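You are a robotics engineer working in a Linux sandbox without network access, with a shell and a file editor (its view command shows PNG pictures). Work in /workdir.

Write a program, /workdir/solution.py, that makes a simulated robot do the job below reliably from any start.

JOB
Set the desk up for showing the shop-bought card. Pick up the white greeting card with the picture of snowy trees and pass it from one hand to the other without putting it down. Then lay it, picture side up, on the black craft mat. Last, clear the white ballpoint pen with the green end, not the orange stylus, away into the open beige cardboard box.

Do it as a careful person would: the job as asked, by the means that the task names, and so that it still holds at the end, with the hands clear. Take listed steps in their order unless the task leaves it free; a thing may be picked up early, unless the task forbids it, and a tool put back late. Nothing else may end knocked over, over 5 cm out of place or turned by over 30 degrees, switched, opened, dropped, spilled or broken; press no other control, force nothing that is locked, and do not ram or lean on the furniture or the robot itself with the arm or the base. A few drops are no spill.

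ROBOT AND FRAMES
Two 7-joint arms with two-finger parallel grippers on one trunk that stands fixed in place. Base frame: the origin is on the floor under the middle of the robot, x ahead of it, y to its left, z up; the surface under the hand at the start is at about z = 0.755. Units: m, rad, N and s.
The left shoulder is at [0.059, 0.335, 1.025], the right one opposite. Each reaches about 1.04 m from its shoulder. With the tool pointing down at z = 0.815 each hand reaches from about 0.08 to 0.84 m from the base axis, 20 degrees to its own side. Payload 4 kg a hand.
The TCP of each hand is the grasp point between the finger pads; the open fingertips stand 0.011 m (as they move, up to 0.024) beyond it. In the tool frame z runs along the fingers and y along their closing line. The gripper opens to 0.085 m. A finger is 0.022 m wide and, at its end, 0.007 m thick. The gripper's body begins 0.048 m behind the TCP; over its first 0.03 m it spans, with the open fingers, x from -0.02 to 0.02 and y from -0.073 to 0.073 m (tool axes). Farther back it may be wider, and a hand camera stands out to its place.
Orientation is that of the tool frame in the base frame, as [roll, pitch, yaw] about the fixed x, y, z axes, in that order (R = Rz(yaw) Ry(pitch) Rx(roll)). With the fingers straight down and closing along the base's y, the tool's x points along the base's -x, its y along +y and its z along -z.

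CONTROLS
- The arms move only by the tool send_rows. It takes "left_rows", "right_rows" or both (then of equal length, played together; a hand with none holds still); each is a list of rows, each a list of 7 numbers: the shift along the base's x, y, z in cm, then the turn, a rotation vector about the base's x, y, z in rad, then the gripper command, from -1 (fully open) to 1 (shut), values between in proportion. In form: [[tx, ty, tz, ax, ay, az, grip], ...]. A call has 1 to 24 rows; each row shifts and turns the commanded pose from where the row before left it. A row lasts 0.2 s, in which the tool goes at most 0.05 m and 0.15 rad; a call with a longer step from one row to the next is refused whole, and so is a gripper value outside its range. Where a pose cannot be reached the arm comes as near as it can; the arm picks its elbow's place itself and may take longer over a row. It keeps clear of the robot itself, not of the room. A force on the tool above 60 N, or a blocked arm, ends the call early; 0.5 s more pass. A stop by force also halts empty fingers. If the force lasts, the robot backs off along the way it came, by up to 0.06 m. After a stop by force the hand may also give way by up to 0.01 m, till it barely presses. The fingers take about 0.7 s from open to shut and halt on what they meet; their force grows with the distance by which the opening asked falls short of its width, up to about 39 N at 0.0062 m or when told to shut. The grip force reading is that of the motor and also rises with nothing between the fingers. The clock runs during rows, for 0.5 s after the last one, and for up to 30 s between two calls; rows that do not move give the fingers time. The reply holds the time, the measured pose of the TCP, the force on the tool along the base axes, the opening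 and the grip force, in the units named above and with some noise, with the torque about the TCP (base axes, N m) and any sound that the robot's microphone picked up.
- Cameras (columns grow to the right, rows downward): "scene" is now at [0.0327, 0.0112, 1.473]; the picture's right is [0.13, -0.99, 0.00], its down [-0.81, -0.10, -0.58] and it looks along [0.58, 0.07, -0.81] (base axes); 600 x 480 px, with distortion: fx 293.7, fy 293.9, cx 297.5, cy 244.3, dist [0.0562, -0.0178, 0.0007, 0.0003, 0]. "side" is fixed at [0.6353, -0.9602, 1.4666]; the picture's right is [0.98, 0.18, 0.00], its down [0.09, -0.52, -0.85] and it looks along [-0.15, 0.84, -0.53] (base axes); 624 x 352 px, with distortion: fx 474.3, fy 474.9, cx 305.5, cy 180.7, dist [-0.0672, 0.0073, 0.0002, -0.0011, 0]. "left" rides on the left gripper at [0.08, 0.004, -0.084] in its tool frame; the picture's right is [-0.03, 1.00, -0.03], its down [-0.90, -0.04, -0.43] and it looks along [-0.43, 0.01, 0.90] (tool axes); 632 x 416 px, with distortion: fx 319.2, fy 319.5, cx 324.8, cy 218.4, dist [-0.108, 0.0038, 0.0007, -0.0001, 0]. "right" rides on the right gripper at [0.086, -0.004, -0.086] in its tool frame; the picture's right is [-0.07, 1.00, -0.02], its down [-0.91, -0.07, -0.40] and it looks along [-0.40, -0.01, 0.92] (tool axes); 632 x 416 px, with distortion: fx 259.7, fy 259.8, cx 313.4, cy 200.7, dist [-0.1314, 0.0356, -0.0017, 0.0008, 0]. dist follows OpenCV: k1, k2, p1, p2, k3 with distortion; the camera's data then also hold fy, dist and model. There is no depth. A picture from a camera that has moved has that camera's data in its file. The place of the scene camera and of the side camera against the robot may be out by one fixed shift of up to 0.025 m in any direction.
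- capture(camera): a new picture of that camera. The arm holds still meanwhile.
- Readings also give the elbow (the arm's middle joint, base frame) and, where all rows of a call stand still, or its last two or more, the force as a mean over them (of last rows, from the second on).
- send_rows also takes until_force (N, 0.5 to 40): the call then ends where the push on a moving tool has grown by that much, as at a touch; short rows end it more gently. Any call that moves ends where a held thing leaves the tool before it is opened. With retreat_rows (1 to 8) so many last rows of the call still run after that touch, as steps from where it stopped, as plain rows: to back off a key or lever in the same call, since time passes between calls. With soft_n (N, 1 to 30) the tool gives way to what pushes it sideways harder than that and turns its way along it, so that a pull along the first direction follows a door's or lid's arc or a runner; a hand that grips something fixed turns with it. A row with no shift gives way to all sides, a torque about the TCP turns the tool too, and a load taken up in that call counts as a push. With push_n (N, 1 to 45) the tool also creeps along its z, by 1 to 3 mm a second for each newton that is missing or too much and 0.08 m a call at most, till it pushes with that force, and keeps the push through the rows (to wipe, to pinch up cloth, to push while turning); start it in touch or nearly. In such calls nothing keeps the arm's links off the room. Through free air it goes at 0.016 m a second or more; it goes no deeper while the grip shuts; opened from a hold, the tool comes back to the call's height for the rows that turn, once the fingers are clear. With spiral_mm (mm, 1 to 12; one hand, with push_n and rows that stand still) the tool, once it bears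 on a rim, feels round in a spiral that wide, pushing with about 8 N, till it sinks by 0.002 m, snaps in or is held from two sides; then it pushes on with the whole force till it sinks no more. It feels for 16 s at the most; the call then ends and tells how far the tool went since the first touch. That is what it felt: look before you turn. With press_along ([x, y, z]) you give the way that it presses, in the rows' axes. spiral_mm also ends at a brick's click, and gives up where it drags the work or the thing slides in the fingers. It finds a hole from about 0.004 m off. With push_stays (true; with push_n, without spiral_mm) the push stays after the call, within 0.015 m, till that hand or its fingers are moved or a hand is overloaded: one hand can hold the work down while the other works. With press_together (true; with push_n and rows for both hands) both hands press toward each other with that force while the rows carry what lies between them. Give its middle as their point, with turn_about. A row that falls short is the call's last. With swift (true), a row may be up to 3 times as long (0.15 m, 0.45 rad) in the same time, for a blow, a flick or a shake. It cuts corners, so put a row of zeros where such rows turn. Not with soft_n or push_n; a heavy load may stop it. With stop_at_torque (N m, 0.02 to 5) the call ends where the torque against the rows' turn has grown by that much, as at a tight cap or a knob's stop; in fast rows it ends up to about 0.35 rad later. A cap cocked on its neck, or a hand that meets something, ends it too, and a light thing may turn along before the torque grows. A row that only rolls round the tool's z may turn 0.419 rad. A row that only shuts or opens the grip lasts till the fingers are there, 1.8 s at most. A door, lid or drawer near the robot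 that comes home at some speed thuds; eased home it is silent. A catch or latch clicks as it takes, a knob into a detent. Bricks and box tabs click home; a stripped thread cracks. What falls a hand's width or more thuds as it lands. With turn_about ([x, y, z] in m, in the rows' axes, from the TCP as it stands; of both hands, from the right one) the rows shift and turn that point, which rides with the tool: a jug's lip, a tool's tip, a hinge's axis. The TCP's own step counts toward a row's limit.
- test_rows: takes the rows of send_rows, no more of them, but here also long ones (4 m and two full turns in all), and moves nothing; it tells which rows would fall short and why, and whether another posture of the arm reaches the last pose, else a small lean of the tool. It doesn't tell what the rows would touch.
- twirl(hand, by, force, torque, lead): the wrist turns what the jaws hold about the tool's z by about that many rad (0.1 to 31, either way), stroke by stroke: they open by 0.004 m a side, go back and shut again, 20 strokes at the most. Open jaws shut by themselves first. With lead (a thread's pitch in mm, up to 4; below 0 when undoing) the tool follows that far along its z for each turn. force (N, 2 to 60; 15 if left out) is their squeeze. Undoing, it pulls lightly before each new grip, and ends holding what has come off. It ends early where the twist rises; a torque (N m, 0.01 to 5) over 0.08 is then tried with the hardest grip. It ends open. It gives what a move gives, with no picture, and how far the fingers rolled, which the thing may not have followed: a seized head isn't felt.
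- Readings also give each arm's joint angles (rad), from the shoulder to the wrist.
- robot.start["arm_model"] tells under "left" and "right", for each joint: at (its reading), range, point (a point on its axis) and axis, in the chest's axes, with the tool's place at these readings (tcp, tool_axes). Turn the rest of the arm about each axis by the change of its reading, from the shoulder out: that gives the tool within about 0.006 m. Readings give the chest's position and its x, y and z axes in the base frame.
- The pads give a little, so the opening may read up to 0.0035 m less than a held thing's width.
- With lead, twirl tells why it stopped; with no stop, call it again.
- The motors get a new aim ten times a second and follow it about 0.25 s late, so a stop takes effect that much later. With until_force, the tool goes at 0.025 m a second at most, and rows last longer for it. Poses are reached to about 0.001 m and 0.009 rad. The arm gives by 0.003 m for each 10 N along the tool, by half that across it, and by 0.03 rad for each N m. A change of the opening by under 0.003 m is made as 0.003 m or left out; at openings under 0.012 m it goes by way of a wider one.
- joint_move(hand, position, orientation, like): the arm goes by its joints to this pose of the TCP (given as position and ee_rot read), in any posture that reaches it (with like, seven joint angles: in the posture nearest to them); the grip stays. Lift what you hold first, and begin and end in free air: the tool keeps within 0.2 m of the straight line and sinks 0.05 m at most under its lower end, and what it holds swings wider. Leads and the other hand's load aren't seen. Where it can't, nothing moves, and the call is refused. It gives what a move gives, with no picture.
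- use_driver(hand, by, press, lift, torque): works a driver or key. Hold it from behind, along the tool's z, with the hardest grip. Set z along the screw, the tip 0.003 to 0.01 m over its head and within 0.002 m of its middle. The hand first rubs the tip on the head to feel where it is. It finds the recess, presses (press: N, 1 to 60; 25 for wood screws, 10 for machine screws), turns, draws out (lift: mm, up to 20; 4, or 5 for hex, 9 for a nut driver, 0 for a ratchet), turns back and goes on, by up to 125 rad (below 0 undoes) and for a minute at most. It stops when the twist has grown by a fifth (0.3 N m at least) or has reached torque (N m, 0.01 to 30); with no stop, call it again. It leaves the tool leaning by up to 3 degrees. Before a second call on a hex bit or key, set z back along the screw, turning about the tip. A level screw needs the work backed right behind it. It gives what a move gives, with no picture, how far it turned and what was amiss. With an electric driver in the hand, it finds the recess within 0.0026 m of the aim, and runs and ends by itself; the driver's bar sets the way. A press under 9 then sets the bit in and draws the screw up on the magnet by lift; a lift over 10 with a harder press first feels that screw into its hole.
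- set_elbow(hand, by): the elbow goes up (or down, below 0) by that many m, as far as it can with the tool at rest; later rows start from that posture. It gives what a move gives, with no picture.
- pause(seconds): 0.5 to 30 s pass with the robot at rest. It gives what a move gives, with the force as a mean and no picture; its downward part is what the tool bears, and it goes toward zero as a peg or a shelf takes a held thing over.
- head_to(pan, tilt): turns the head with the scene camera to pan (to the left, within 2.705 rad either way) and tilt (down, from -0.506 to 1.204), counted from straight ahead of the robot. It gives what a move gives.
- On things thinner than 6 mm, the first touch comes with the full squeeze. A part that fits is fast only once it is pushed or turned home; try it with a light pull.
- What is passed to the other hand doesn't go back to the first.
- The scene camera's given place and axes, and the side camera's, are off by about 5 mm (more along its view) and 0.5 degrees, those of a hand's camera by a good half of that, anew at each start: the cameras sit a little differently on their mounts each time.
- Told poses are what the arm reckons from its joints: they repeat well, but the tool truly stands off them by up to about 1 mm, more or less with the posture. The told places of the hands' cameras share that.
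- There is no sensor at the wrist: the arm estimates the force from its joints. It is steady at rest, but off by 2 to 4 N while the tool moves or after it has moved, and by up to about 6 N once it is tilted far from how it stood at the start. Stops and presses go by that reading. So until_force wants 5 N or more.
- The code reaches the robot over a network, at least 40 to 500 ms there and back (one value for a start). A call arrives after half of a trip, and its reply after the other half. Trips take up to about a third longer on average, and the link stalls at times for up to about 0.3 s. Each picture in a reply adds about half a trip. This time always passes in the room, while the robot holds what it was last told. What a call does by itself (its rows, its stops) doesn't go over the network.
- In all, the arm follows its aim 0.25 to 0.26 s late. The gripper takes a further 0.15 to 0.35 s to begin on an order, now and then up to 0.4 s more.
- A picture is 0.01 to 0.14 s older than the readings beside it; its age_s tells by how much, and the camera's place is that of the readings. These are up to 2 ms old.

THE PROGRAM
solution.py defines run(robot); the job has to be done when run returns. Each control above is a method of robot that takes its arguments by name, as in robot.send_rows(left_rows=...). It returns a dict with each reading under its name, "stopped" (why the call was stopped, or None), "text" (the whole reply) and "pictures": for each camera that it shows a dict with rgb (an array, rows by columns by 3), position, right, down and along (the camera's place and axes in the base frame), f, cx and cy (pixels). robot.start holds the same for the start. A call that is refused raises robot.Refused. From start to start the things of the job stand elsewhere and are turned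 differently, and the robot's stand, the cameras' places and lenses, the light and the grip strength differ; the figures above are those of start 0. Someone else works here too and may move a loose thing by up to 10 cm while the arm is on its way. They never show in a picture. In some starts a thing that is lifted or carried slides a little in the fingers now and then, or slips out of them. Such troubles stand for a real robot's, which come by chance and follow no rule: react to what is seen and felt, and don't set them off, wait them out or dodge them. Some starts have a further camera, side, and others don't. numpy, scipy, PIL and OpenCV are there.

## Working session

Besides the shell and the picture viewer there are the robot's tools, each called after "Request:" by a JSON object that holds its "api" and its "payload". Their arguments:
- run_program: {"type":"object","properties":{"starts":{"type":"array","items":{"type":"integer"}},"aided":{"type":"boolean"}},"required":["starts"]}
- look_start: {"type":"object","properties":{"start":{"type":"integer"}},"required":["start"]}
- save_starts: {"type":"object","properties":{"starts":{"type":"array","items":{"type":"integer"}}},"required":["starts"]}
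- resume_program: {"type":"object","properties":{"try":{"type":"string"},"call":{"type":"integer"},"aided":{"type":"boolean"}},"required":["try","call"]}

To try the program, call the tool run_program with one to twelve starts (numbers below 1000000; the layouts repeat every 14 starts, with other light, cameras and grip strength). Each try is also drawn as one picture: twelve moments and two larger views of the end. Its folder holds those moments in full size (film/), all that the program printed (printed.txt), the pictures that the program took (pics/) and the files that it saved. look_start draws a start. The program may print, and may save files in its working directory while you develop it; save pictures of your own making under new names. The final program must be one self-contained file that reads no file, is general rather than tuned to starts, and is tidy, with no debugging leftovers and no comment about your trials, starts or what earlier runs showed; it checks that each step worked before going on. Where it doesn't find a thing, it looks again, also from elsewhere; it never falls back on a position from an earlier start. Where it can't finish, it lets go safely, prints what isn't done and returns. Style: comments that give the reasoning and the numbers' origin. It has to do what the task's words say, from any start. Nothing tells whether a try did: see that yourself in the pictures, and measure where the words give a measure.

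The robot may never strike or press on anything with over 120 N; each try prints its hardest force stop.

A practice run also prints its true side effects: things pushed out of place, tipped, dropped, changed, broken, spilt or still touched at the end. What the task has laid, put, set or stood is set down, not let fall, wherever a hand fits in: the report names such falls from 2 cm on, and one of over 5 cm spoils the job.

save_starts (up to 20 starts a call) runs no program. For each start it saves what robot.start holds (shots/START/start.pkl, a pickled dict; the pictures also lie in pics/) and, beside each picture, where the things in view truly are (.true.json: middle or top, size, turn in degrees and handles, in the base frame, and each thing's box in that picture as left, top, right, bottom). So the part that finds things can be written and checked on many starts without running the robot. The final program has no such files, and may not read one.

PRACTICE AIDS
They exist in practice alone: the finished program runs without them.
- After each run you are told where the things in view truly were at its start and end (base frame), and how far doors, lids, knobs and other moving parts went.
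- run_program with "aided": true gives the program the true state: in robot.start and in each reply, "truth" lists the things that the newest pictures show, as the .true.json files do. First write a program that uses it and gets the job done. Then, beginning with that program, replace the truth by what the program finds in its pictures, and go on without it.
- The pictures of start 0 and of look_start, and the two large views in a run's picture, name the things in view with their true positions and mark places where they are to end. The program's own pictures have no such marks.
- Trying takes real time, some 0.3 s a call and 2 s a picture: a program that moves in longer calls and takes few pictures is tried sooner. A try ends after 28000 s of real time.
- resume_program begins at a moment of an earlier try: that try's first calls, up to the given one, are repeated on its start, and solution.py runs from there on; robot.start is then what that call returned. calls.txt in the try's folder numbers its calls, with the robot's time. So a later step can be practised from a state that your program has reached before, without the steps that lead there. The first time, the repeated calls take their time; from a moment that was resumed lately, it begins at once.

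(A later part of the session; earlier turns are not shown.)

Request:
{"api": "run_program", "payload": {"starts": [20,27,34,41]}}

```text
start 20: the program ran to its end; ended at 114 s after 50 calls; force stops 0; side effects: none; picture: runs/004_start20/film.png
truly, at the start (base frame, m): winter card middle [0.642, -0.308, 0.861], turned -103.0 degrees; craft mat middle [0.763, -0.026, 0.758], turned -96.0 degrees; ballpoint pen middle [0.535, -0.099, 0.761], turned -6.0 degrees; card box middle [0.464, 0.362, 0.787], turned -178.0 degrees; cover of the winter card middle [0.642, -0.308, 0.862], turned to -0.0 degrees (shut 0.0, open 170.0); pen pot middle [0.64, -0.308, 0.809], turned -90.0 degrees; gift tag middle [0.72, -0.199, 0.766], turned -130.0 degrees; paper sheet middle [0.672, 0.24, 0.758], its own corners [[0.665, 0.369, 0.757], [0.552, 0.287, 0.757], [0.679, 0.112, 0.76], [0.792, 0.194, 0.76]], 100% lying open; paper sheet middle [0.675, 0.245, 0.759], its own corners [[0.666, 0.373, 0.757], [0.554, 0.288, 0.757], [0.685, 0.116, 0.76], [0.796, 0.201, 0.76]], 100% lying open; gift tag middle [0.803, -0.18, 0.764], turned -137.0 degrees
truly, at the end (base frame, m): winter card middle [0.692, -0.042, 0.76], turned -97.0 degrees; craft mat middle [0.763, -0.026, 0.758], turned -96.0 degrees; ballpoint pen middle [0.535, -0.099, 0.761], turned -6.0 degrees; card box middle [0.464, 0.362, 0.787], turned -178.0 degrees; pen button middle [0.526, -0.169, 0.761], slid to -0.0 (shut 0.0, open 0.004); cover of the winter card middle [0.692, -0.042, 0.76], turned to -0.0 degrees (shut 0.0, open 170.0); gift tag middle [0.72, -0.199, 0.766], turned -130.0 degrees; pen pot middle [0.64, -0.308, 0.809], turned -90.0 degrees; gift tag middle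 [0.803, -0.18, 0.764], turned -137.0 degrees; gift tag middle [0.838, -0.117, 0.769], turned -132.0 degrees; gift tag middle [0.774, 0.109, 0.765], turned -82.0 degrees; gift tag middle [0.85, -0.082, 0.767], turned -113.0 degrees; gift tag middle [0.841, 0.031, 0.765], turned -76.0 degrees; gift tag middle [0.854, -0.009, 0.769], turned -73.0 degrees; paper sheet middle [0.672, 0.24, 0.758], its own corners [[0.665, 0.369, 0.757], [0.552, 0.287, 0.757], [0.679, 0.112, 0.76], [0.792, 0.194, 0.76]], 100% lying open; paper sheet middle [0.675, 0.245, 0.759], its own corners [[0.666, 0.373, 0.757], [0.554, 0.288, 0.757], [0.685, 0.116, 0.76], [0.796, 0.201, 0.76]], 100% lying open
truly, parts that move: cover of the winter card turns from 0 (shut) to 170 (open) degrees: -0 at the start, -0 to -0 on the way, -0 at the end; press cover plate turns from 0 (shut) to 108 (open) degrees: 0 at the start, 0 to 0 on the way, 0 at the end; press bed slides from 0 (shut) to 250 (open) mm: 0 at the start, 0 to 0 on the way, 0 at the end; floating hinge of the press cover slides from 0 (shut) to 1 (open) mm: -0.3 at the start, -0.3 to -0.3 on the way, -0.3 at the end; press crank turns from 0 (shut) to 1800 (open) degrees: 0 at the start, 0 to 0 on the way, 0 at the end; roller bearings slides from 0 (shut) to 3 (open) mm: -0 at the start, -0 to -0 on the way, -0 at the end; press roller turns from 0 (shut) to 360 (open) degrees: -0 at the start, -0 to -0 on the way, -0 at the end; pen button slides from 0 (shut) to 4 (open) mm: -0 at the start, -0 to -0 on the way, -0 at the end
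TROUBLE the pen did not show from close by

start 27: the program ran to its end; ended at 114 s after 49 calls; force stops 0; side effects: none; picture: runs/004_start27/film.png
truly, at the start (base frame, m): winter card middle [0.699, -0.101, 0.841], turned -88.0 degrees; craft mat middle [0.76, 0.2, 0.751], turned -85.0 degrees; ballpoint pen middle [0.551, 0.084, 0.754], turned 5.0 degrees; card box middle [0.365, 0.486, 0.78], turned -162.0 degrees; paper sheet middle [0.619, 0.444, 0.751], its own corners [[0.587, 0.569, 0.75], [0.492, 0.466, 0.75], [0.651, 0.32, 0.753], [0.746, 0.422, 0.753]], 100% lying open; paper sheet middle [0.621, 0.449, 0.752], its own corners [[0.587, 0.573, 0.75], [0.494, 0.468, 0.75], [0.656, 0.325, 0.753], [0.748, 0.43, 0.753]], 100% lying open; press cover plate middle [0.823, -0.486, 0.792], turned to 0.0 degrees (shut 0.0, open 108.0); press bed middle [0.825, -0.484, 0.784], slid to 0.0 (shut 0.0, open 0.25)
truly, at the end (base frame, m): winter card middle [0.694, 0.171, 0.753], turned -85.0 degrees; craft mat middle [0.76, 0.2, 0.751], turned -85.0 degrees; ballpoint pen middle [0.551, 0.084, 0.754], turned 5.0 degrees; card box middle [0.365, 0.486, 0.78], turned -162.0 degrees; cover of the winter card middle [0.694, 0.171, 0.753], turned to -0.0 degrees (shut 0.0, open 170.0); gift tag middle [0.752, 0.023, 0.759], turned -119.0 degrees; pen pot middle [0.699, -0.101, 0.795], turned -88.0 degrees; gift tag middle [0.83, 0.058, 0.757], turned -126.0 degrees; gift tag middle [0.851, 0.126, 0.762], turned -121.0 degrees; gift tag middle [0.744, 0.336, 0.758], turned -71.0 degrees; gift tag middle [0.856, 0.163, 0.76], turned -102.0 degrees; gift tag middle [0.825, 0.272, 0.758], turned -65.0 degrees; gift tag middle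 [0.846, 0.235, 0.762], turned -62.0 degrees; paper sheet middle [0.619, 0.444, 0.751], its own corners [[0.587, 0.569, 0.75], [0.492, 0.466, 0.75], [0.651, 0.32, 0.753], [0.746, 0.422, 0.753]], 100% lying open; paper sheet middle [0.621, 0.449, 0.752], its own corners [[0.587, 0.573, 0.75], [0.494, 0.468, 0.75], [0.656, 0.325, 0.753], [0.748, 0.43, 0.753]], 100% lying open
truly, parts that move: press cover plate turns from 0 (shut) to 108 (open) degrees: 0 at the start, 0 to 0 on the way, 0 at the end; press bed slides from 0 (shut) to 250 (open) mm: 0 at the start, 0 to 0 on the way, 0 at the end; cover of the winter card turns from 0 (shut) to 170 (open) degrees: -0 at the start, -0 to -0 on the way, -0 at the end; press crank turns from 0 (shut) to 1800 (open) degrees: 0 at the start, 0 to 0 on the way, 0 at the end; roller bearings slides from 0 (shut) to 3 (open) mm: -0 at the start, -0 to -0 on the way, -0 at the end; press roller turns from 0 (shut) to 360 (open) degrees: -0 at the start, -0 to -0 on the way, -0 at the end; pen button slides from 0 (shut) to 4 (open) mm: -0 at the start, -0 to -0 on the way, -0 at the end
TROUBLE the pen did not show from close by

start 34: the program ran to its end; ended at 119 s after 48 calls; force stops 0; side effects: none; picture: runs/004_start34/film.png
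truly, at the start (base frame, m): winter card middle [0.642, -0.308, 0.861], turned -103.0 degrees; craft mat middle [0.763, -0.026, 0.758], turned -96.0 degrees; ballpoint pen middle [0.535, -0.099, 0.761], turned -6.0 degrees; card box middle [0.464, 0.362, 0.787], turned -178.0 degrees; paper sheet middle [0.672, 0.24, 0.758], its own corners [[0.665, 0.369, 0.757], [0.552, 0.287, 0.757], [0.679, 0.112, 0.76], [0.792, 0.194, 0.76]], 100% lying open; paper sheet middle [0.675, 0.245, 0.759], its own corners [[0.666, 0.373, 0.757], [0.554, 0.288, 0.757], [0.685, 0.116, 0.76], [0.796, 0.201, 0.76]], 100% lying open
truly, at the end (base frame, m): winter card middle [0.695, -0.038, 0.76], turned -96.0 degrees; craft mat middle [0.763, -0.026, 0.758], turned -96.0 degrees; ballpoint pen middle [0.535, -0.099, 0.761], turned -6.0 degrees; card box middle [0.464, 0.362, 0.787], turned -178.0 degrees; cover of the winter card middle [0.695, -0.038, 0.76], turned to -0.0 degrees (shut 0.0, open 170.0); gift tag middle [0.72, -0.199, 0.766], turned -130.0 degrees; pen pot middle [0.64, -0.308, 0.809], turned -90.0 degrees; gift tag middle [0.803, -0.18, 0.764], turned -137.0 degrees; gift tag middle [0.838, -0.117, 0.769], turned -132.0 degrees; gift tag middle [0.774, 0.109, 0.765], turned -82.0 degrees; gift tag middle [0.85, -0.082, 0.767], turned -113.0 degrees; gift tag middle [0.841, 0.031, 0.765], turned -76.0 degrees; gift tag middle [0.854, -0.009, 0.769], turned -73.0 degrees; paper sheet middle [0.672, 0.24, 0.758], its own corners [[0.665, 0.369, 0.757], [0.552, 0.287, 0.757], [0.679, 0.112, 0.76], [0.792, 0.194, 0.76]], 100% lying open; paper sheet middle [0.675, 0.245, 0.759], its own corners [[0.666, 0.373, 0.757], [0.554, 0.288, 0.757], [0.685, 0.116, 0.76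], [0.796, 0.201, 0.76]], 100% lying open; press cover plate middle [0.69, -0.711, 0.799], turned to 0.0 degrees (shut 0.0, open 108.0)
truly, parts that move: cover of the winter card turns from 0 (shut) to 170 (open) degrees: -0 at the start, -0 to -0 on the way, -0 at the end; press cover plate turns from 0 (shut) to 108 (open) degrees: 0 at the start, 0 to 0 on the way, 0 at the end; press bed slides from 0 (shut) to 250 (open) mm: 0 at the start, 0 to 0 on the way, 0 at the end; press crank turns from 0 (shut) to 1800 (open) degrees: 0 at the start, 0 to 0 on the way, 0 at the end; press roller turns from 0 (shut) to 360 (open) degrees: -0 at the start, -0 to -0 on the way, -0 at the end; pen button slides from 0 (shut) to 4 (open) mm: -0 at the start, -0 to -0 on the way, -0 at the end
TROUBLE the pen did not show from close by

start 41: the program ran to its end; ended at 119 s after 49 calls; force stops 0; side effects: none; picture: runs/004_start41/film.png
truly, at the start (base frame, m): winter card middle [0.699, -0.101, 0.841], turned -88.0 degrees; craft mat middle [0.76, 0.2, 0.751], turned -85.0 degrees; ballpoint pen middle [0.551, 0.084, 0.754], turned 5.0 degrees; card box middle [0.365, 0.486, 0.78], turned -162.0 degrees; paper sheet middle [0.619, 0.444, 0.751], its own corners [[0.587, 0.569, 0.75], [0.492, 0.466, 0.75], [0.651, 0.32, 0.753], [0.746, 0.422, 0.753]], 100% lying open; paper sheet middle [0.621, 0.449, 0.752], its own corners [[0.587, 0.573, 0.75], [0.494, 0.468, 0.75], [0.656, 0.325, 0.753], [0.748, 0.43, 0.753]], 100% lying open; gift tag middle [0.744, 0.336, 0.758], turned -71.0 degrees; shaker card middle [0.813, 0.476, 0.775], turned -95.0 degrees; handmade card middle [0.806, 0.499, 0.77], turned -81.0 degrees; handmade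 card middle [0.815, 0.499, 0.766], turned -83.0 degrees; gift tag middle [0.825, 0.272, 0.758], turned -65.0 degrees; press cover plate middle [0.823, -0.486, 0.792], turned to 0.0 degrees (shut 0.0, open 108.0); handmade card middle [0.826, 0.498, 0.763], turned -82.0 degrees; handmade card middle [0.832, 0.486, 0.76], turned -73.0 degrees; embossing stylus middle [0.846, 0.41, 0.758], turned 107.0 degrees; press bed middle [0.825, -0.484, 0.784], slid to 0.0 (shut 0.0, open 0.25)
truly, at the end (base frame, m): winter card middle [0.696, 0.173, 0.753], turned -85.0 degrees; craft mat middle [0.76, 0.2, 0.751], turned -85.0 degrees; ballpoint pen middle [0.551, 0.084, 0.754], turned 5.0 degrees; card box middle [0.365, 0.486, 0.78], turned -162.0 degrees; cover of the winter card middle [0.696, 0.173, 0.753], turned to -0.0 degrees (shut 0.0, open 170.0); gift tag middle [0.752, 0.023, 0.759], turned -119.0 degrees; pen pot middle [0.699, -0.101, 0.795], turned -88.0 degrees; gift tag middle [0.83, 0.058, 0.757], turned -126.0 degrees; gift tag middle [0.851, 0.126, 0.762], turned -121.0 degrees; gift tag middle [0.856, 0.163, 0.76], turned -102.0 degrees; gift tag middle [0.744, 0.336, 0.758], turned -71.0 degrees; gift tag middle [0.825, 0.272, 0.758], turned -65.0 degrees; gift tag middle [0.846, 0.235, 0.762], turned -62.0 degrees; paper sheet middle [0.619, 0.444, 0.751], its own corners [[0.587, 0.569, 0.75], [0.492, 0.466, 0.75], [0.651, 0.32, 0.753], [0.746, 0.422, 0.753]], 100% lying open; paper sheet middle [0.621, 0.449, 0.752], its own corners [[0.587, 0.573, 0.75], [0.494, 0.468, 0.75], [0.656, 0.325, 0.753], [0.748, 0.43, 0.753]], 100% lying open; embossing stylus middle [0.846, 0.41, 0.758], turned 107.0 degrees
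truly, parts that move: press cover plate turns from 0 (shut) to 108 (open) degrees: 0 at the start, 0 to 0 on the way, 0 at the end; press bed slides from 0 (shut) to 250 (open) mm: 0 at the start, 0 to 0 on the way, 0 at the end; cover of the winter card turns from 0 (shut) to 170 (open) degrees: -0 at the start, -0 to -0 on the way, -0 at the end; press crank turns from 0 (shut) to 1800 (open) degrees: 0 at the start, 0 to 0 on the way, 0 at the end; roller bearings slides from 0 (shut) to 3 (open) mm: -0 at the start, -0 to -0 on the way, -0 at the end; press roller turns from 0 (shut) to 360 (open) degrees: -0 at the start, -0 to -0 on the way, -0 at the end; pen button slides from 0 (shut) to 4 (open) mm: -0 at the start, -0 to -0 on the way, -0 at the end
TROUBLE the pen did not show from close by
```

```bash
cd /workdir; ls; ls dev runs; cat dev/p1.py
```

```text
dev
pics
runs
shots
solution.py
start0
dev:
aided1.py
aided2.py
build.py
cardv.py
common.py
k2.py
kin.py
mktpl.py
p1.py
p2.py
shim.py
tp.py
tpl.txt
vis.py

runs:
002_start0
003_start1
003_start10
003_start11
003_start12
003_start2
003_start3
003_start4
003_start5
003_start6
003_start7
003_start8
003_start9
004_start20
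004_start27
004_start34
004_start41
"""Pass the snowy-trees card from hand to hand, lay it on the craft mat, put the pen in the box.

The card is too thin to be taken by its edges, so a level hand pinches it by its faces where it
overhangs its support. The other hand takes the opposite end, stands the free end on the mat and
lets the held end down on its lower finger. The pen is taken from above.

All things are found in pictures resampled on the plane in which they lie, where they have their
true size and shape. Units are m, rad and N; places are in the base frame.
"""
from collections import namedtuple

import cv2
import numpy as np
from numpy import radians
from scipy.ndimage import maximum_filter, maximum_filter1d
from scipy.optimize import minimize
from scipy.spatial.transform import Rotation

UP = np.array([0.0, 0.0, 1.0])

# Sizes of the things: a 7 x 5 inch card, an 18 x 12 inch mat, a click pen and a shallow carton.
CARD_LENGTH, CARD_WIDTH = 0.178, 0.127
MAT_LENGTH, MAT_WIDTH, MAT_THICKNESS = 0.457, 0.305, 0.003
PEN_LENGTH, PEN_RADIUS, PEN_CONE = 0.140, 0.0046, 0.053  # the last: from its middle to the cone
BOX_LENGTH, BOX_WIDTH, BOX_HEIGHT, BOX_FLOOR = 0.215, 0.148, 0.060, 0.004

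# The card's picture in cells of 4 mm: branches, two trunks, snow and a line of text. A digit
# tells how much darker than the paper a cell is, in steps of 4 %.
CELL = 0.004
CARD_PICTURE = """
@TPL@
"""
# As log brightness, so that the strength of the light drops out; the first row is the bottom.
PRINT = np.log(1 - 0.04 * np.float32([[int(digit) for digit in row.replace(".", "0")]
                                      for row in CARD_PICTURE.split()[::-1]]))

# A thing's middle and its axes as columns: along its length, across it, and its upward normal.
Place = namedtuple("Place", "centre axes")


# ---------------------------------------------------------------------------------- geometry

def heading(angle):
    return np.array([np.cos(angle), np.sin(angle), 0.0])


def bearing(vector):
    return np.arctan2(vector[1], vector[0])


def turn(axis, angle):
    return Rotation.from_rotvec(np.asarray(axis) * angle).as_matrix()


def distance(a, b):
    return float(np.linalg.norm(np.subtract(a, b)))


def nearest_half_turn(angle, wanted):
    """The one of angle and its opposite that lies nearer to wanted."""
    return wanted + (angle - wanted + np.pi / 2) % np.pi - np.pi / 2


class View:
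    """One picture with its camera."""

    def __init__(self, picture):
        self.eye = np.array(picture["position"], float)
        self.axes = np.array([picture["right"], picture["down"], picture["along"]], float)
        self.focal = picture["f"], picture.get("fy", picture["f"])
        self.middle = picture["cx"], picture["cy"]
        self.distortion = picture.get("dist", np.zeros(5))
        # The white desk fills most of the bright part of any view. Dividing by its colour takes
        # out the camera's exposure and cast: the desk becomes about (1, 1, 1).
        rgb = np.asarray(picture["rgb"], np.float32)
        grey = rgb.mean(2)
        low, high = np.percentile(grey, [80, 97])
        self.rgb = rgb / np.maximum(np.median(rgb[(grey >= low) & (grey <= high)], axis=0), 1)

    def colours(self, points):
        """The colours at a grid of points, and which of the points are in the picture."""
        seen = (points - self.eye) @ self.axes.T
        depth = np.maximum(seen[..., 2], 1e-3)
        x, y = seen[..., 0] / depth, seen[..., 1] / depth
        r2 = x * x + y * y
        k1, k2, p1, p2, k3 = self.distortion
        radial = 1 + r2 * (k1 + r2 * (k2 + r2 * k3))
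        u = self.middle[0] + self.focal[0] * (x * radial + 2 * p1 * x * y + p2 * (r2 + 2 * x * x))
        v = self.middle[1] + self.focal[1] * (y * radial + 2 * p2 * x * y + p1 * (r2 + 2 * y * y))
        # Far off the axis the lens polynomial folds back into the picture.
        unfolded = (r2 < 4) & (1 + r2 * (3 * k1 + r2 * (5 * k2 + r2 * 7 * k3)) > 0.15)
        rows, columns = self.rgb.shape[:2]
        inside = unfolded & (u >= 0) & (v >= 0) & (u <= columns - 1) & (v <= rows - 1)
        u, v = (np.where(inside, w, -9).astype(np.float32) for w in (u, v))
        return cv2.remap(self.rgb, u, v, cv2.INTER_LINEAR), inside

    def onto(self, point, plane):
        """Where the line of sight through point meets the plane of a Place."""
        ray, normal = point - self.eye, plane.axes[:, 2]
        return self.eye + ray * ((plane.centre - self.eye) @ normal) / (ray @ normal)


class Plan:
    """A view resampled round a Place: columns run along its length, rows across it."""

    def __init__(self, view, place, length, width, step):
        along, across = ((np.arange(n) - (n - 1) / 2) * step
                         for n in (round(length / step), round(width / step)))
        self.points = (place.centre + along[None, :, None] * place.axes[:, 0]
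                       + across[:, None, None] * place.axes[:, 1])
        self.rgb, self.inside = view.colours(self.points)
        self.grey = self.rgb.mean(2)


def level(centre, angle=0.0):
    return Place(np.asarray(centre, float), turn(UP, angle))


def peak(score):
    return np.unravel_index(np.argmax(score), score.shape)


def smooth(image, sigma):
    return cv2.GaussianBlur(image, (0, 0), sigma)


def box_mean(image, columns, rows):
    return cv2.blur(np.float32(image), (int(columns) | 1, int(rows) | 1),
                    borderType=cv2.BORDER_CONSTANT)


def disc(diameter):
    return cv2.getStructuringElement(cv2.MORPH_ELLIPSE, (int(diameter) | 1,) * 2)


# ---------------------------------------------------------------------------------- the card

def card_cells(view, place, columns, rows):
    """Log brightness in the print's cells, and which cells can be card at all.

    The print is nowhere darker than half its paper, and has next to no colour; what is black
    (fingers, mat) or coloured is left out of the comparison.
    """
    plan = Plan(view, place, columns * CELL, rows * CELL, CELL / 2)
    pale = plan.inside & (plan.grey > 0.35) & (np.ptp(plan.rgb, axis=2) < 0.4 * plan.grey)
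    pale = cv2.erode(np.uint8(pale), np.ones((3, 3), np.uint8))
    grey, pale = (a.reshape(rows, 2, columns, 2).mean((1, 3), dtype=np.float32)
                  for a in (plan.grey, pale))
    return np.log(grey + 0.01), np.float32(pale == 1)


def detail(image, known, sigma):
    """The image less its local mean (soft shadows), cut off at the print's own contrast."""
    mean = smooth(image * known, sigma) / (smooth(known, sigma) + 1e-6)
    return np.clip(image - mean, -0.3, 0.2) * known


def card_likeness(view, place):
    """Correlation of the card's print with what the view shows at this place."""
    image, known = card_cells(view, place, PRINT.shape[1], PRINT.shape[0])
    if known.mean() < 0.6:
        return 0.0
    a, b = detail(image, known, 2.5), detail(PRINT, known, 2.5)
    return float((a * b).sum() / np.sqrt((a * a).sum() * (b * b).sum() + 1e-9))


def fit_card(view, guess):
    """Shift, turn and range that match the print best, as (likeness, place)."""
    def varied(x):
        # A unit of each variable moves the card's rim by about 1 mm in the picture.
        centre = guess.centre + guess.axes[:, :2] @ x[:2] * 0.001
        return Place(centre + (centre - view.eye) * x[2] * 0.013,
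                     guess.axes @ turn(UP, x[3] * 0.013))

    best = minimize(lambda x: -card_likeness(view, varied(x)), np.zeros(4), method="Nelder-Mead",
                    options={"initial_simplex": np.vstack([np.zeros(4), 2.5 * np.eye(4)]),
                             "xatol": 0.05, "fatol": 1e-4, "maxfev": 300})
    return -best.fun, varied(best.x)


def find_card(view, near, radius):
    """The card, picture side up, parallel to and about in the plane of near; or None.

    Its range comes from its apparent size.
    """
    side = int(np.hypot(*PRINT.shape)) + 3 | 1
    cells = int(2 * radius / CELL) + side | 1
    middle = (np.array(PRINT.shape[::-1]) - 1) / 2
    pattern = detail(PRINT, np.ones_like(PRINT), 6)
    guesses = []
    # The match bears about 3 % of scale and 3 degrees, which gives the steps of the search.
    for scale in (0.94, 1.0, 1.06):
        centre = view.eye + (near.centre - view.eye) * scale
        image = detail(*card_cells(view, Place(centre, near.axes), cells, cells), 6)
        for degrees in range(0, 360, 6):
            warp = cv2.getRotationMatrix2D(tuple(middle), -degrees, 1)
            warp[:, 2] += side // 2 - middle
            outline = np.float32(cv2.warpAffine(np.ones_like(PRINT), warp, (side, side)) > 0.99)
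            turned = cv2.warpAffine(pattern, warp, (side, side)) * outline
            energy = (turned * turned).sum()
            # The added tenth keeps the grain of a blank surface from matching.
            score = cv2.filter2D(image, -1, turned, borderType=cv2.BORDER_CONSTANT) / np.sqrt(
                energy * (np.abs(cv2.filter2D(image * image, -1, outline)) + 0.1 * energy))
            row, column = peak(score)
            offset = near.axes[:, :2] @ (np.array([column, row]) - cells // 2) * CELL
            guesses.append((score[row, column],
                            Place(centre + offset, near.axes @ turn(UP, radians(degrees)))))
    guesses.sort(key=lambda guess: -guess[0])
    likeness, place = max((fit_card(view, guess) for _, guess in guesses[:6]),
                          key=lambda fit: fit[0])
    DEBUG['card'] = likeness
    # The print correlates by 0.8 and more, other things by up to about 0.5.
    return place if likeness > 0.62 else None


# ----------------------------------------------------------------------------------- the mat

def black_patch(plan, step):
    """Mask of the bare mat in a plan: dark and without colour, its ruling smoothed away."""
    rgb = smooth(plan.rgb, 0.002 / step)
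    black = plan.inside & (rgb.mean(2) < 0.4) & (np.ptp(rgb, axis=2) < 0.11)
    # Stains and glints are islands of a few square cm; the things lying on the mat are larger.
    _, labels, stats, _ = cv2.connectedComponentsWithStats(np.uint8(~black))
    return np.uint8(black | (stats[labels, cv2.CC_STAT_AREA] * step ** 2 < 0.0007))


def find_mat(view, near, radius):
    """The black patch whose outline has about the mat's size; or None. Its length runs left."""
    step = 0.004
    plan = Plan(view, near, 2 * radius, 2 * radius, step)
    # Closing joins the strips of mat that show between the things on it.
    dark = cv2.morphologyEx(np.uint8(plan.inside & (plan.rgb.min(2) < 0.35)),
                            cv2.MORPH_CLOSE, disc(0.012 / step))
    dark = cv2.morphologyEx(dark, cv2.MORPH_OPEN, disc(0.02 / step))
    count, labels = cv2.connectedComponents(dark)
    black = black_patch(plan, step) > 0
    best, least = None, 0.25
    for label in range(1, count):
        bare = (labels == label) & black
        if bare.sum() * step ** 2 < 0.25 * MAT_LENGTH * MAT_WIDTH:
            continue
        (x, y), (a, b), degrees = cv2.minAreaRect(np.float32(plan.points[bare][:, :2]))
        misfit = max(abs(max(a, b) / MAT_LENGTH - 1), abs(min(a, b) / MAT_WIDTH - 1))
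        if misfit < least:
            angle = nearest_half_turn(radians(degrees if a > b else degrees + 90), np.pi / 2)
            best, least = level([x, y, near.centre[2]], angle), misfit
    DEBUG['mat'] = least
    return best


def find_free_spot(view, mat):
    """Where the card, square to the mat, has the most bare mat under and round it; or None."""
    step = 0.002
    plan = Plan(view, mat, MAT_LENGTH + 0.2, MAT_WIDTH + 0.2, step)
    bare = black_patch(plan, step)
    shares = [box_mean(bare, (CARD_LENGTH + 2 * rim) / step, (CARD_WIDTH + 2 * rim) / step)
              for rim in (0.0, 0.006, 0.012, 0.02)]
    best = peak(np.average(shares, axis=0, weights=[8, 4, 2, 1]))
    DEBUG['spot'] = [round(float(s[best]), 3) for s in shares]; DEBUG['bare'] = bare
    return Place(plan.points[best], mat.axes) if shares[0][best] > 0.8 else None


# --------------------------------------------------------------------------- the pen and box

def green_spots(plan, step):
    """Small green spots as (strength, point), strongest first; green paper is too large."""
    rgb = smooth(plan.rgb, 0.002 / step)
    green = np.maximum(rgb[..., 1] - 0.7 * rgb[..., 0] - 0.3 * rgb[..., 2], 0) / (rgb.mean(2) + 0.2)
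    ring = np.uint8(disc(0.04 / step))
    ring[1:-1, 1:-1] &= 1 - disc(len(ring) - 2)
    alone = green - 3 * cv2.filter2D(green, -1, ring / ring.sum())
    rows, columns = np.nonzero((green == maximum_filter(green, int(0.012 / step) | 1))
                               & (alone > 0.02))
    spots = [(alone[row, column], plan.points[row, column]) for row, column in zip(rows, columns)]
    return sorted(spots, key=lambda spot: -spot[0])[:25]


def pen_parts(blur):
    """Soft masks of the pen's parts in a strip of 170 x 30 mm, one column for each part.

    They are the barrel, the cone, the button, the two flanks (shadow) and their halves at the
    button's end (the clip lies on either side), and the ground.
    """
    y, x = np.mgrid[-14:15:2, -84:85:2]
    barrel = (x > -61) & (x < 47) & (abs(y) < 3)
    cone = (x > 47) & (abs(y) < np.minimum((72 - x) / 3.5, 5))
    button = (x > -71) & (x < -61) & (abs(y) < 5)
    flanks = [(x > -61) & (x < end) & (abs(y - side) < 2) for end in (47, -20) for side in (-5, 5)]
    parts = [barrel, cone, button, *flanks, ~(barrel | cone | button)]
    return np.column_stack([smooth(np.float32(part), blur / 0.002).ravel() for part in parts])


def find_pen(view, near, radius):
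    """The white pen with the green cone, in the plane of near; or None.

    Each small green spot is tried as the cone. A pen is there if the strip round it splits into
    a pen's parts, each of one colour. The stylus has orange bands and no green: it cannot pass.
    """
    pixel = distance(view.eye, near.centre) / view.focal[0]
    parts = pen_parts(np.hypot(0.0014, 0.6 * pixel))  # 1.4 mm of smoothing hide the lettering
    solver = np.linalg.pinv(parts)

    def likeness(pen):
        plan = Plan(view, pen, 0.170, 0.030, 0.002)
        strip = smooth(plan.rgb, 0.0014 / 0.002).reshape(-1, 3)
        colours = solver @ strip
        barrel, cone, button = colours[:3]
        white = barrel.mean() > 0.4 and np.ptp(barrel) < 0.25 * barrel.mean()
        dark_ends = cone.mean() < 0.6 * barrel.mean() and button.mean() < 0.75 * barrel.mean()
        if not (plan.inside.all() and white and dark_ends and cone[1] > cone[0]):
            return 0.0
        return 1 - (strip - parts @ colours).var(0).sum() / strip.var(0).sum()

    def fit(guess):
        def varied(x):
            return Place(guess.centre + guess.axes[:, :2] @ x[:2] * 0.001,
                         guess.axes @ turn(UP, x[2] * 0.015))

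        best = minimize(lambda x: -likeness(varied(x)), np.zeros(3), method="Nelder-Mead",
                        options={"initial_simplex": np.vstack([np.zeros(3), 1.5 * np.eye(3)]),
                                 "xatol": 0.1, "fatol": 1e-3})
        return -best.fun, varied(best.x)

    step = 0.0015
    fits = [fit(max((level(cone - PEN_CONE * heading(angle), angle)
                     for angle in radians(np.arange(0, 360, 2.5))), key=likeness))
            for _, cone in green_spots(Plan(view, near, 2 * radius, 2 * radius, step), step)]
    DEBUG['pens'] = [(round(float(a), 2), 0, p.centre) for a, p in fits]
    share, pen = max(fits, key=lambda fit: fit[0], default=(0, None))
    return pen if share > 0.6 else None


def find_box(view, near, radius, step=0.002):
    """A beige rectangle with sharp edges in the plane of the box's rim; or None."""
    slack = round(0.012 / step)  # of each wall, for the box's size and height
    to_end, to_side = round(BOX_LENGTH / 2 / step), round(BOX_WIDTH / 2 / step)

    def between_walls(rise, index, offset):
        # Start from the plainer wall. The other may be hidden or seen against the wooden floor;
        # then the box's usual size stands in for it.
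        def wall(sign, expected, play):
            span = np.clip(np.arange(expected - play, expected + play + 1), 0, len(rise) - 1)
            return (sign * rise[span]).max(), span[(sign * rise[span]).argmax()], sign

        strong, first, sign = max(wall(sign, index + sign * offset, 3 * slack) for sign in (-1, 1))
        weak, second, _ = wall(-sign, first - 2 * sign * offset, 2 * slack)
        return (first + second) // 2 if weak > 0.5 * strong else first - sign * offset

    def best_at(centre, angle, extent):
        plan = Plan(view, level(centre, angle), extent, extent, step)
        red, green, blue = np.moveaxis(np.log(smooth(plan.rgb, 1) + 0.03), 2, 0)
        # Cardboard lacks blue; most wood lacks green as well.
        beige = (red - blue > 0.12) & (red - green < 1.1 * (green - blue)) & (red > green - 0.05)
        filled = box_mean(beige & (red > -1.6), 1.8 * to_end, 1.8 * to_side)
        # Outward over the rim the hue turns bluer at once, which it does at no crease or shadow.
        across, along = (np.clip(rise / 0.1, -1, 1) for rise in np.gradient(blue - red))
        ends, sides = box_mean(along, 1, 1.8 * to_side), box_mean(across, 1.8 * to_end, 1)
        walls = [np.roll(maximum_filter1d(sign * rise, 2 * slack + 1, axis), -sign * offset, axis)
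                 for rise, offset, axis in ((ends, to_end, 1), (sides, to_side, 0))
                 for sign in (-1, 1)]
        score = filled * np.prod(np.maximum(walls, 0.1), axis=0) ** 0.25
        border = to_end + slack
        row, column = np.add(peak(score[border:-border, border:-border]), border)
        middle = plan.points[between_walls(sides[:, column], row, to_side),
                             between_walls(ends[row], column, to_end)]
        return score[row, column], middle, angle

    _, centre, angle = max((best_at(near.centre, radians(degrees), 2 * radius + 0.26)
                            for degrees in range(0, 180, 5)), key=lambda fit: fit[0])
    score, centre, angle = max((best_at(centre, angle + radians(degrees), 0.34)
                                for degrees in range(-4, 5)), key=lambda fit: fit[0])
    DEBUG['box'] = score
    return level(centre, angle) if score > 0.27 else None
```

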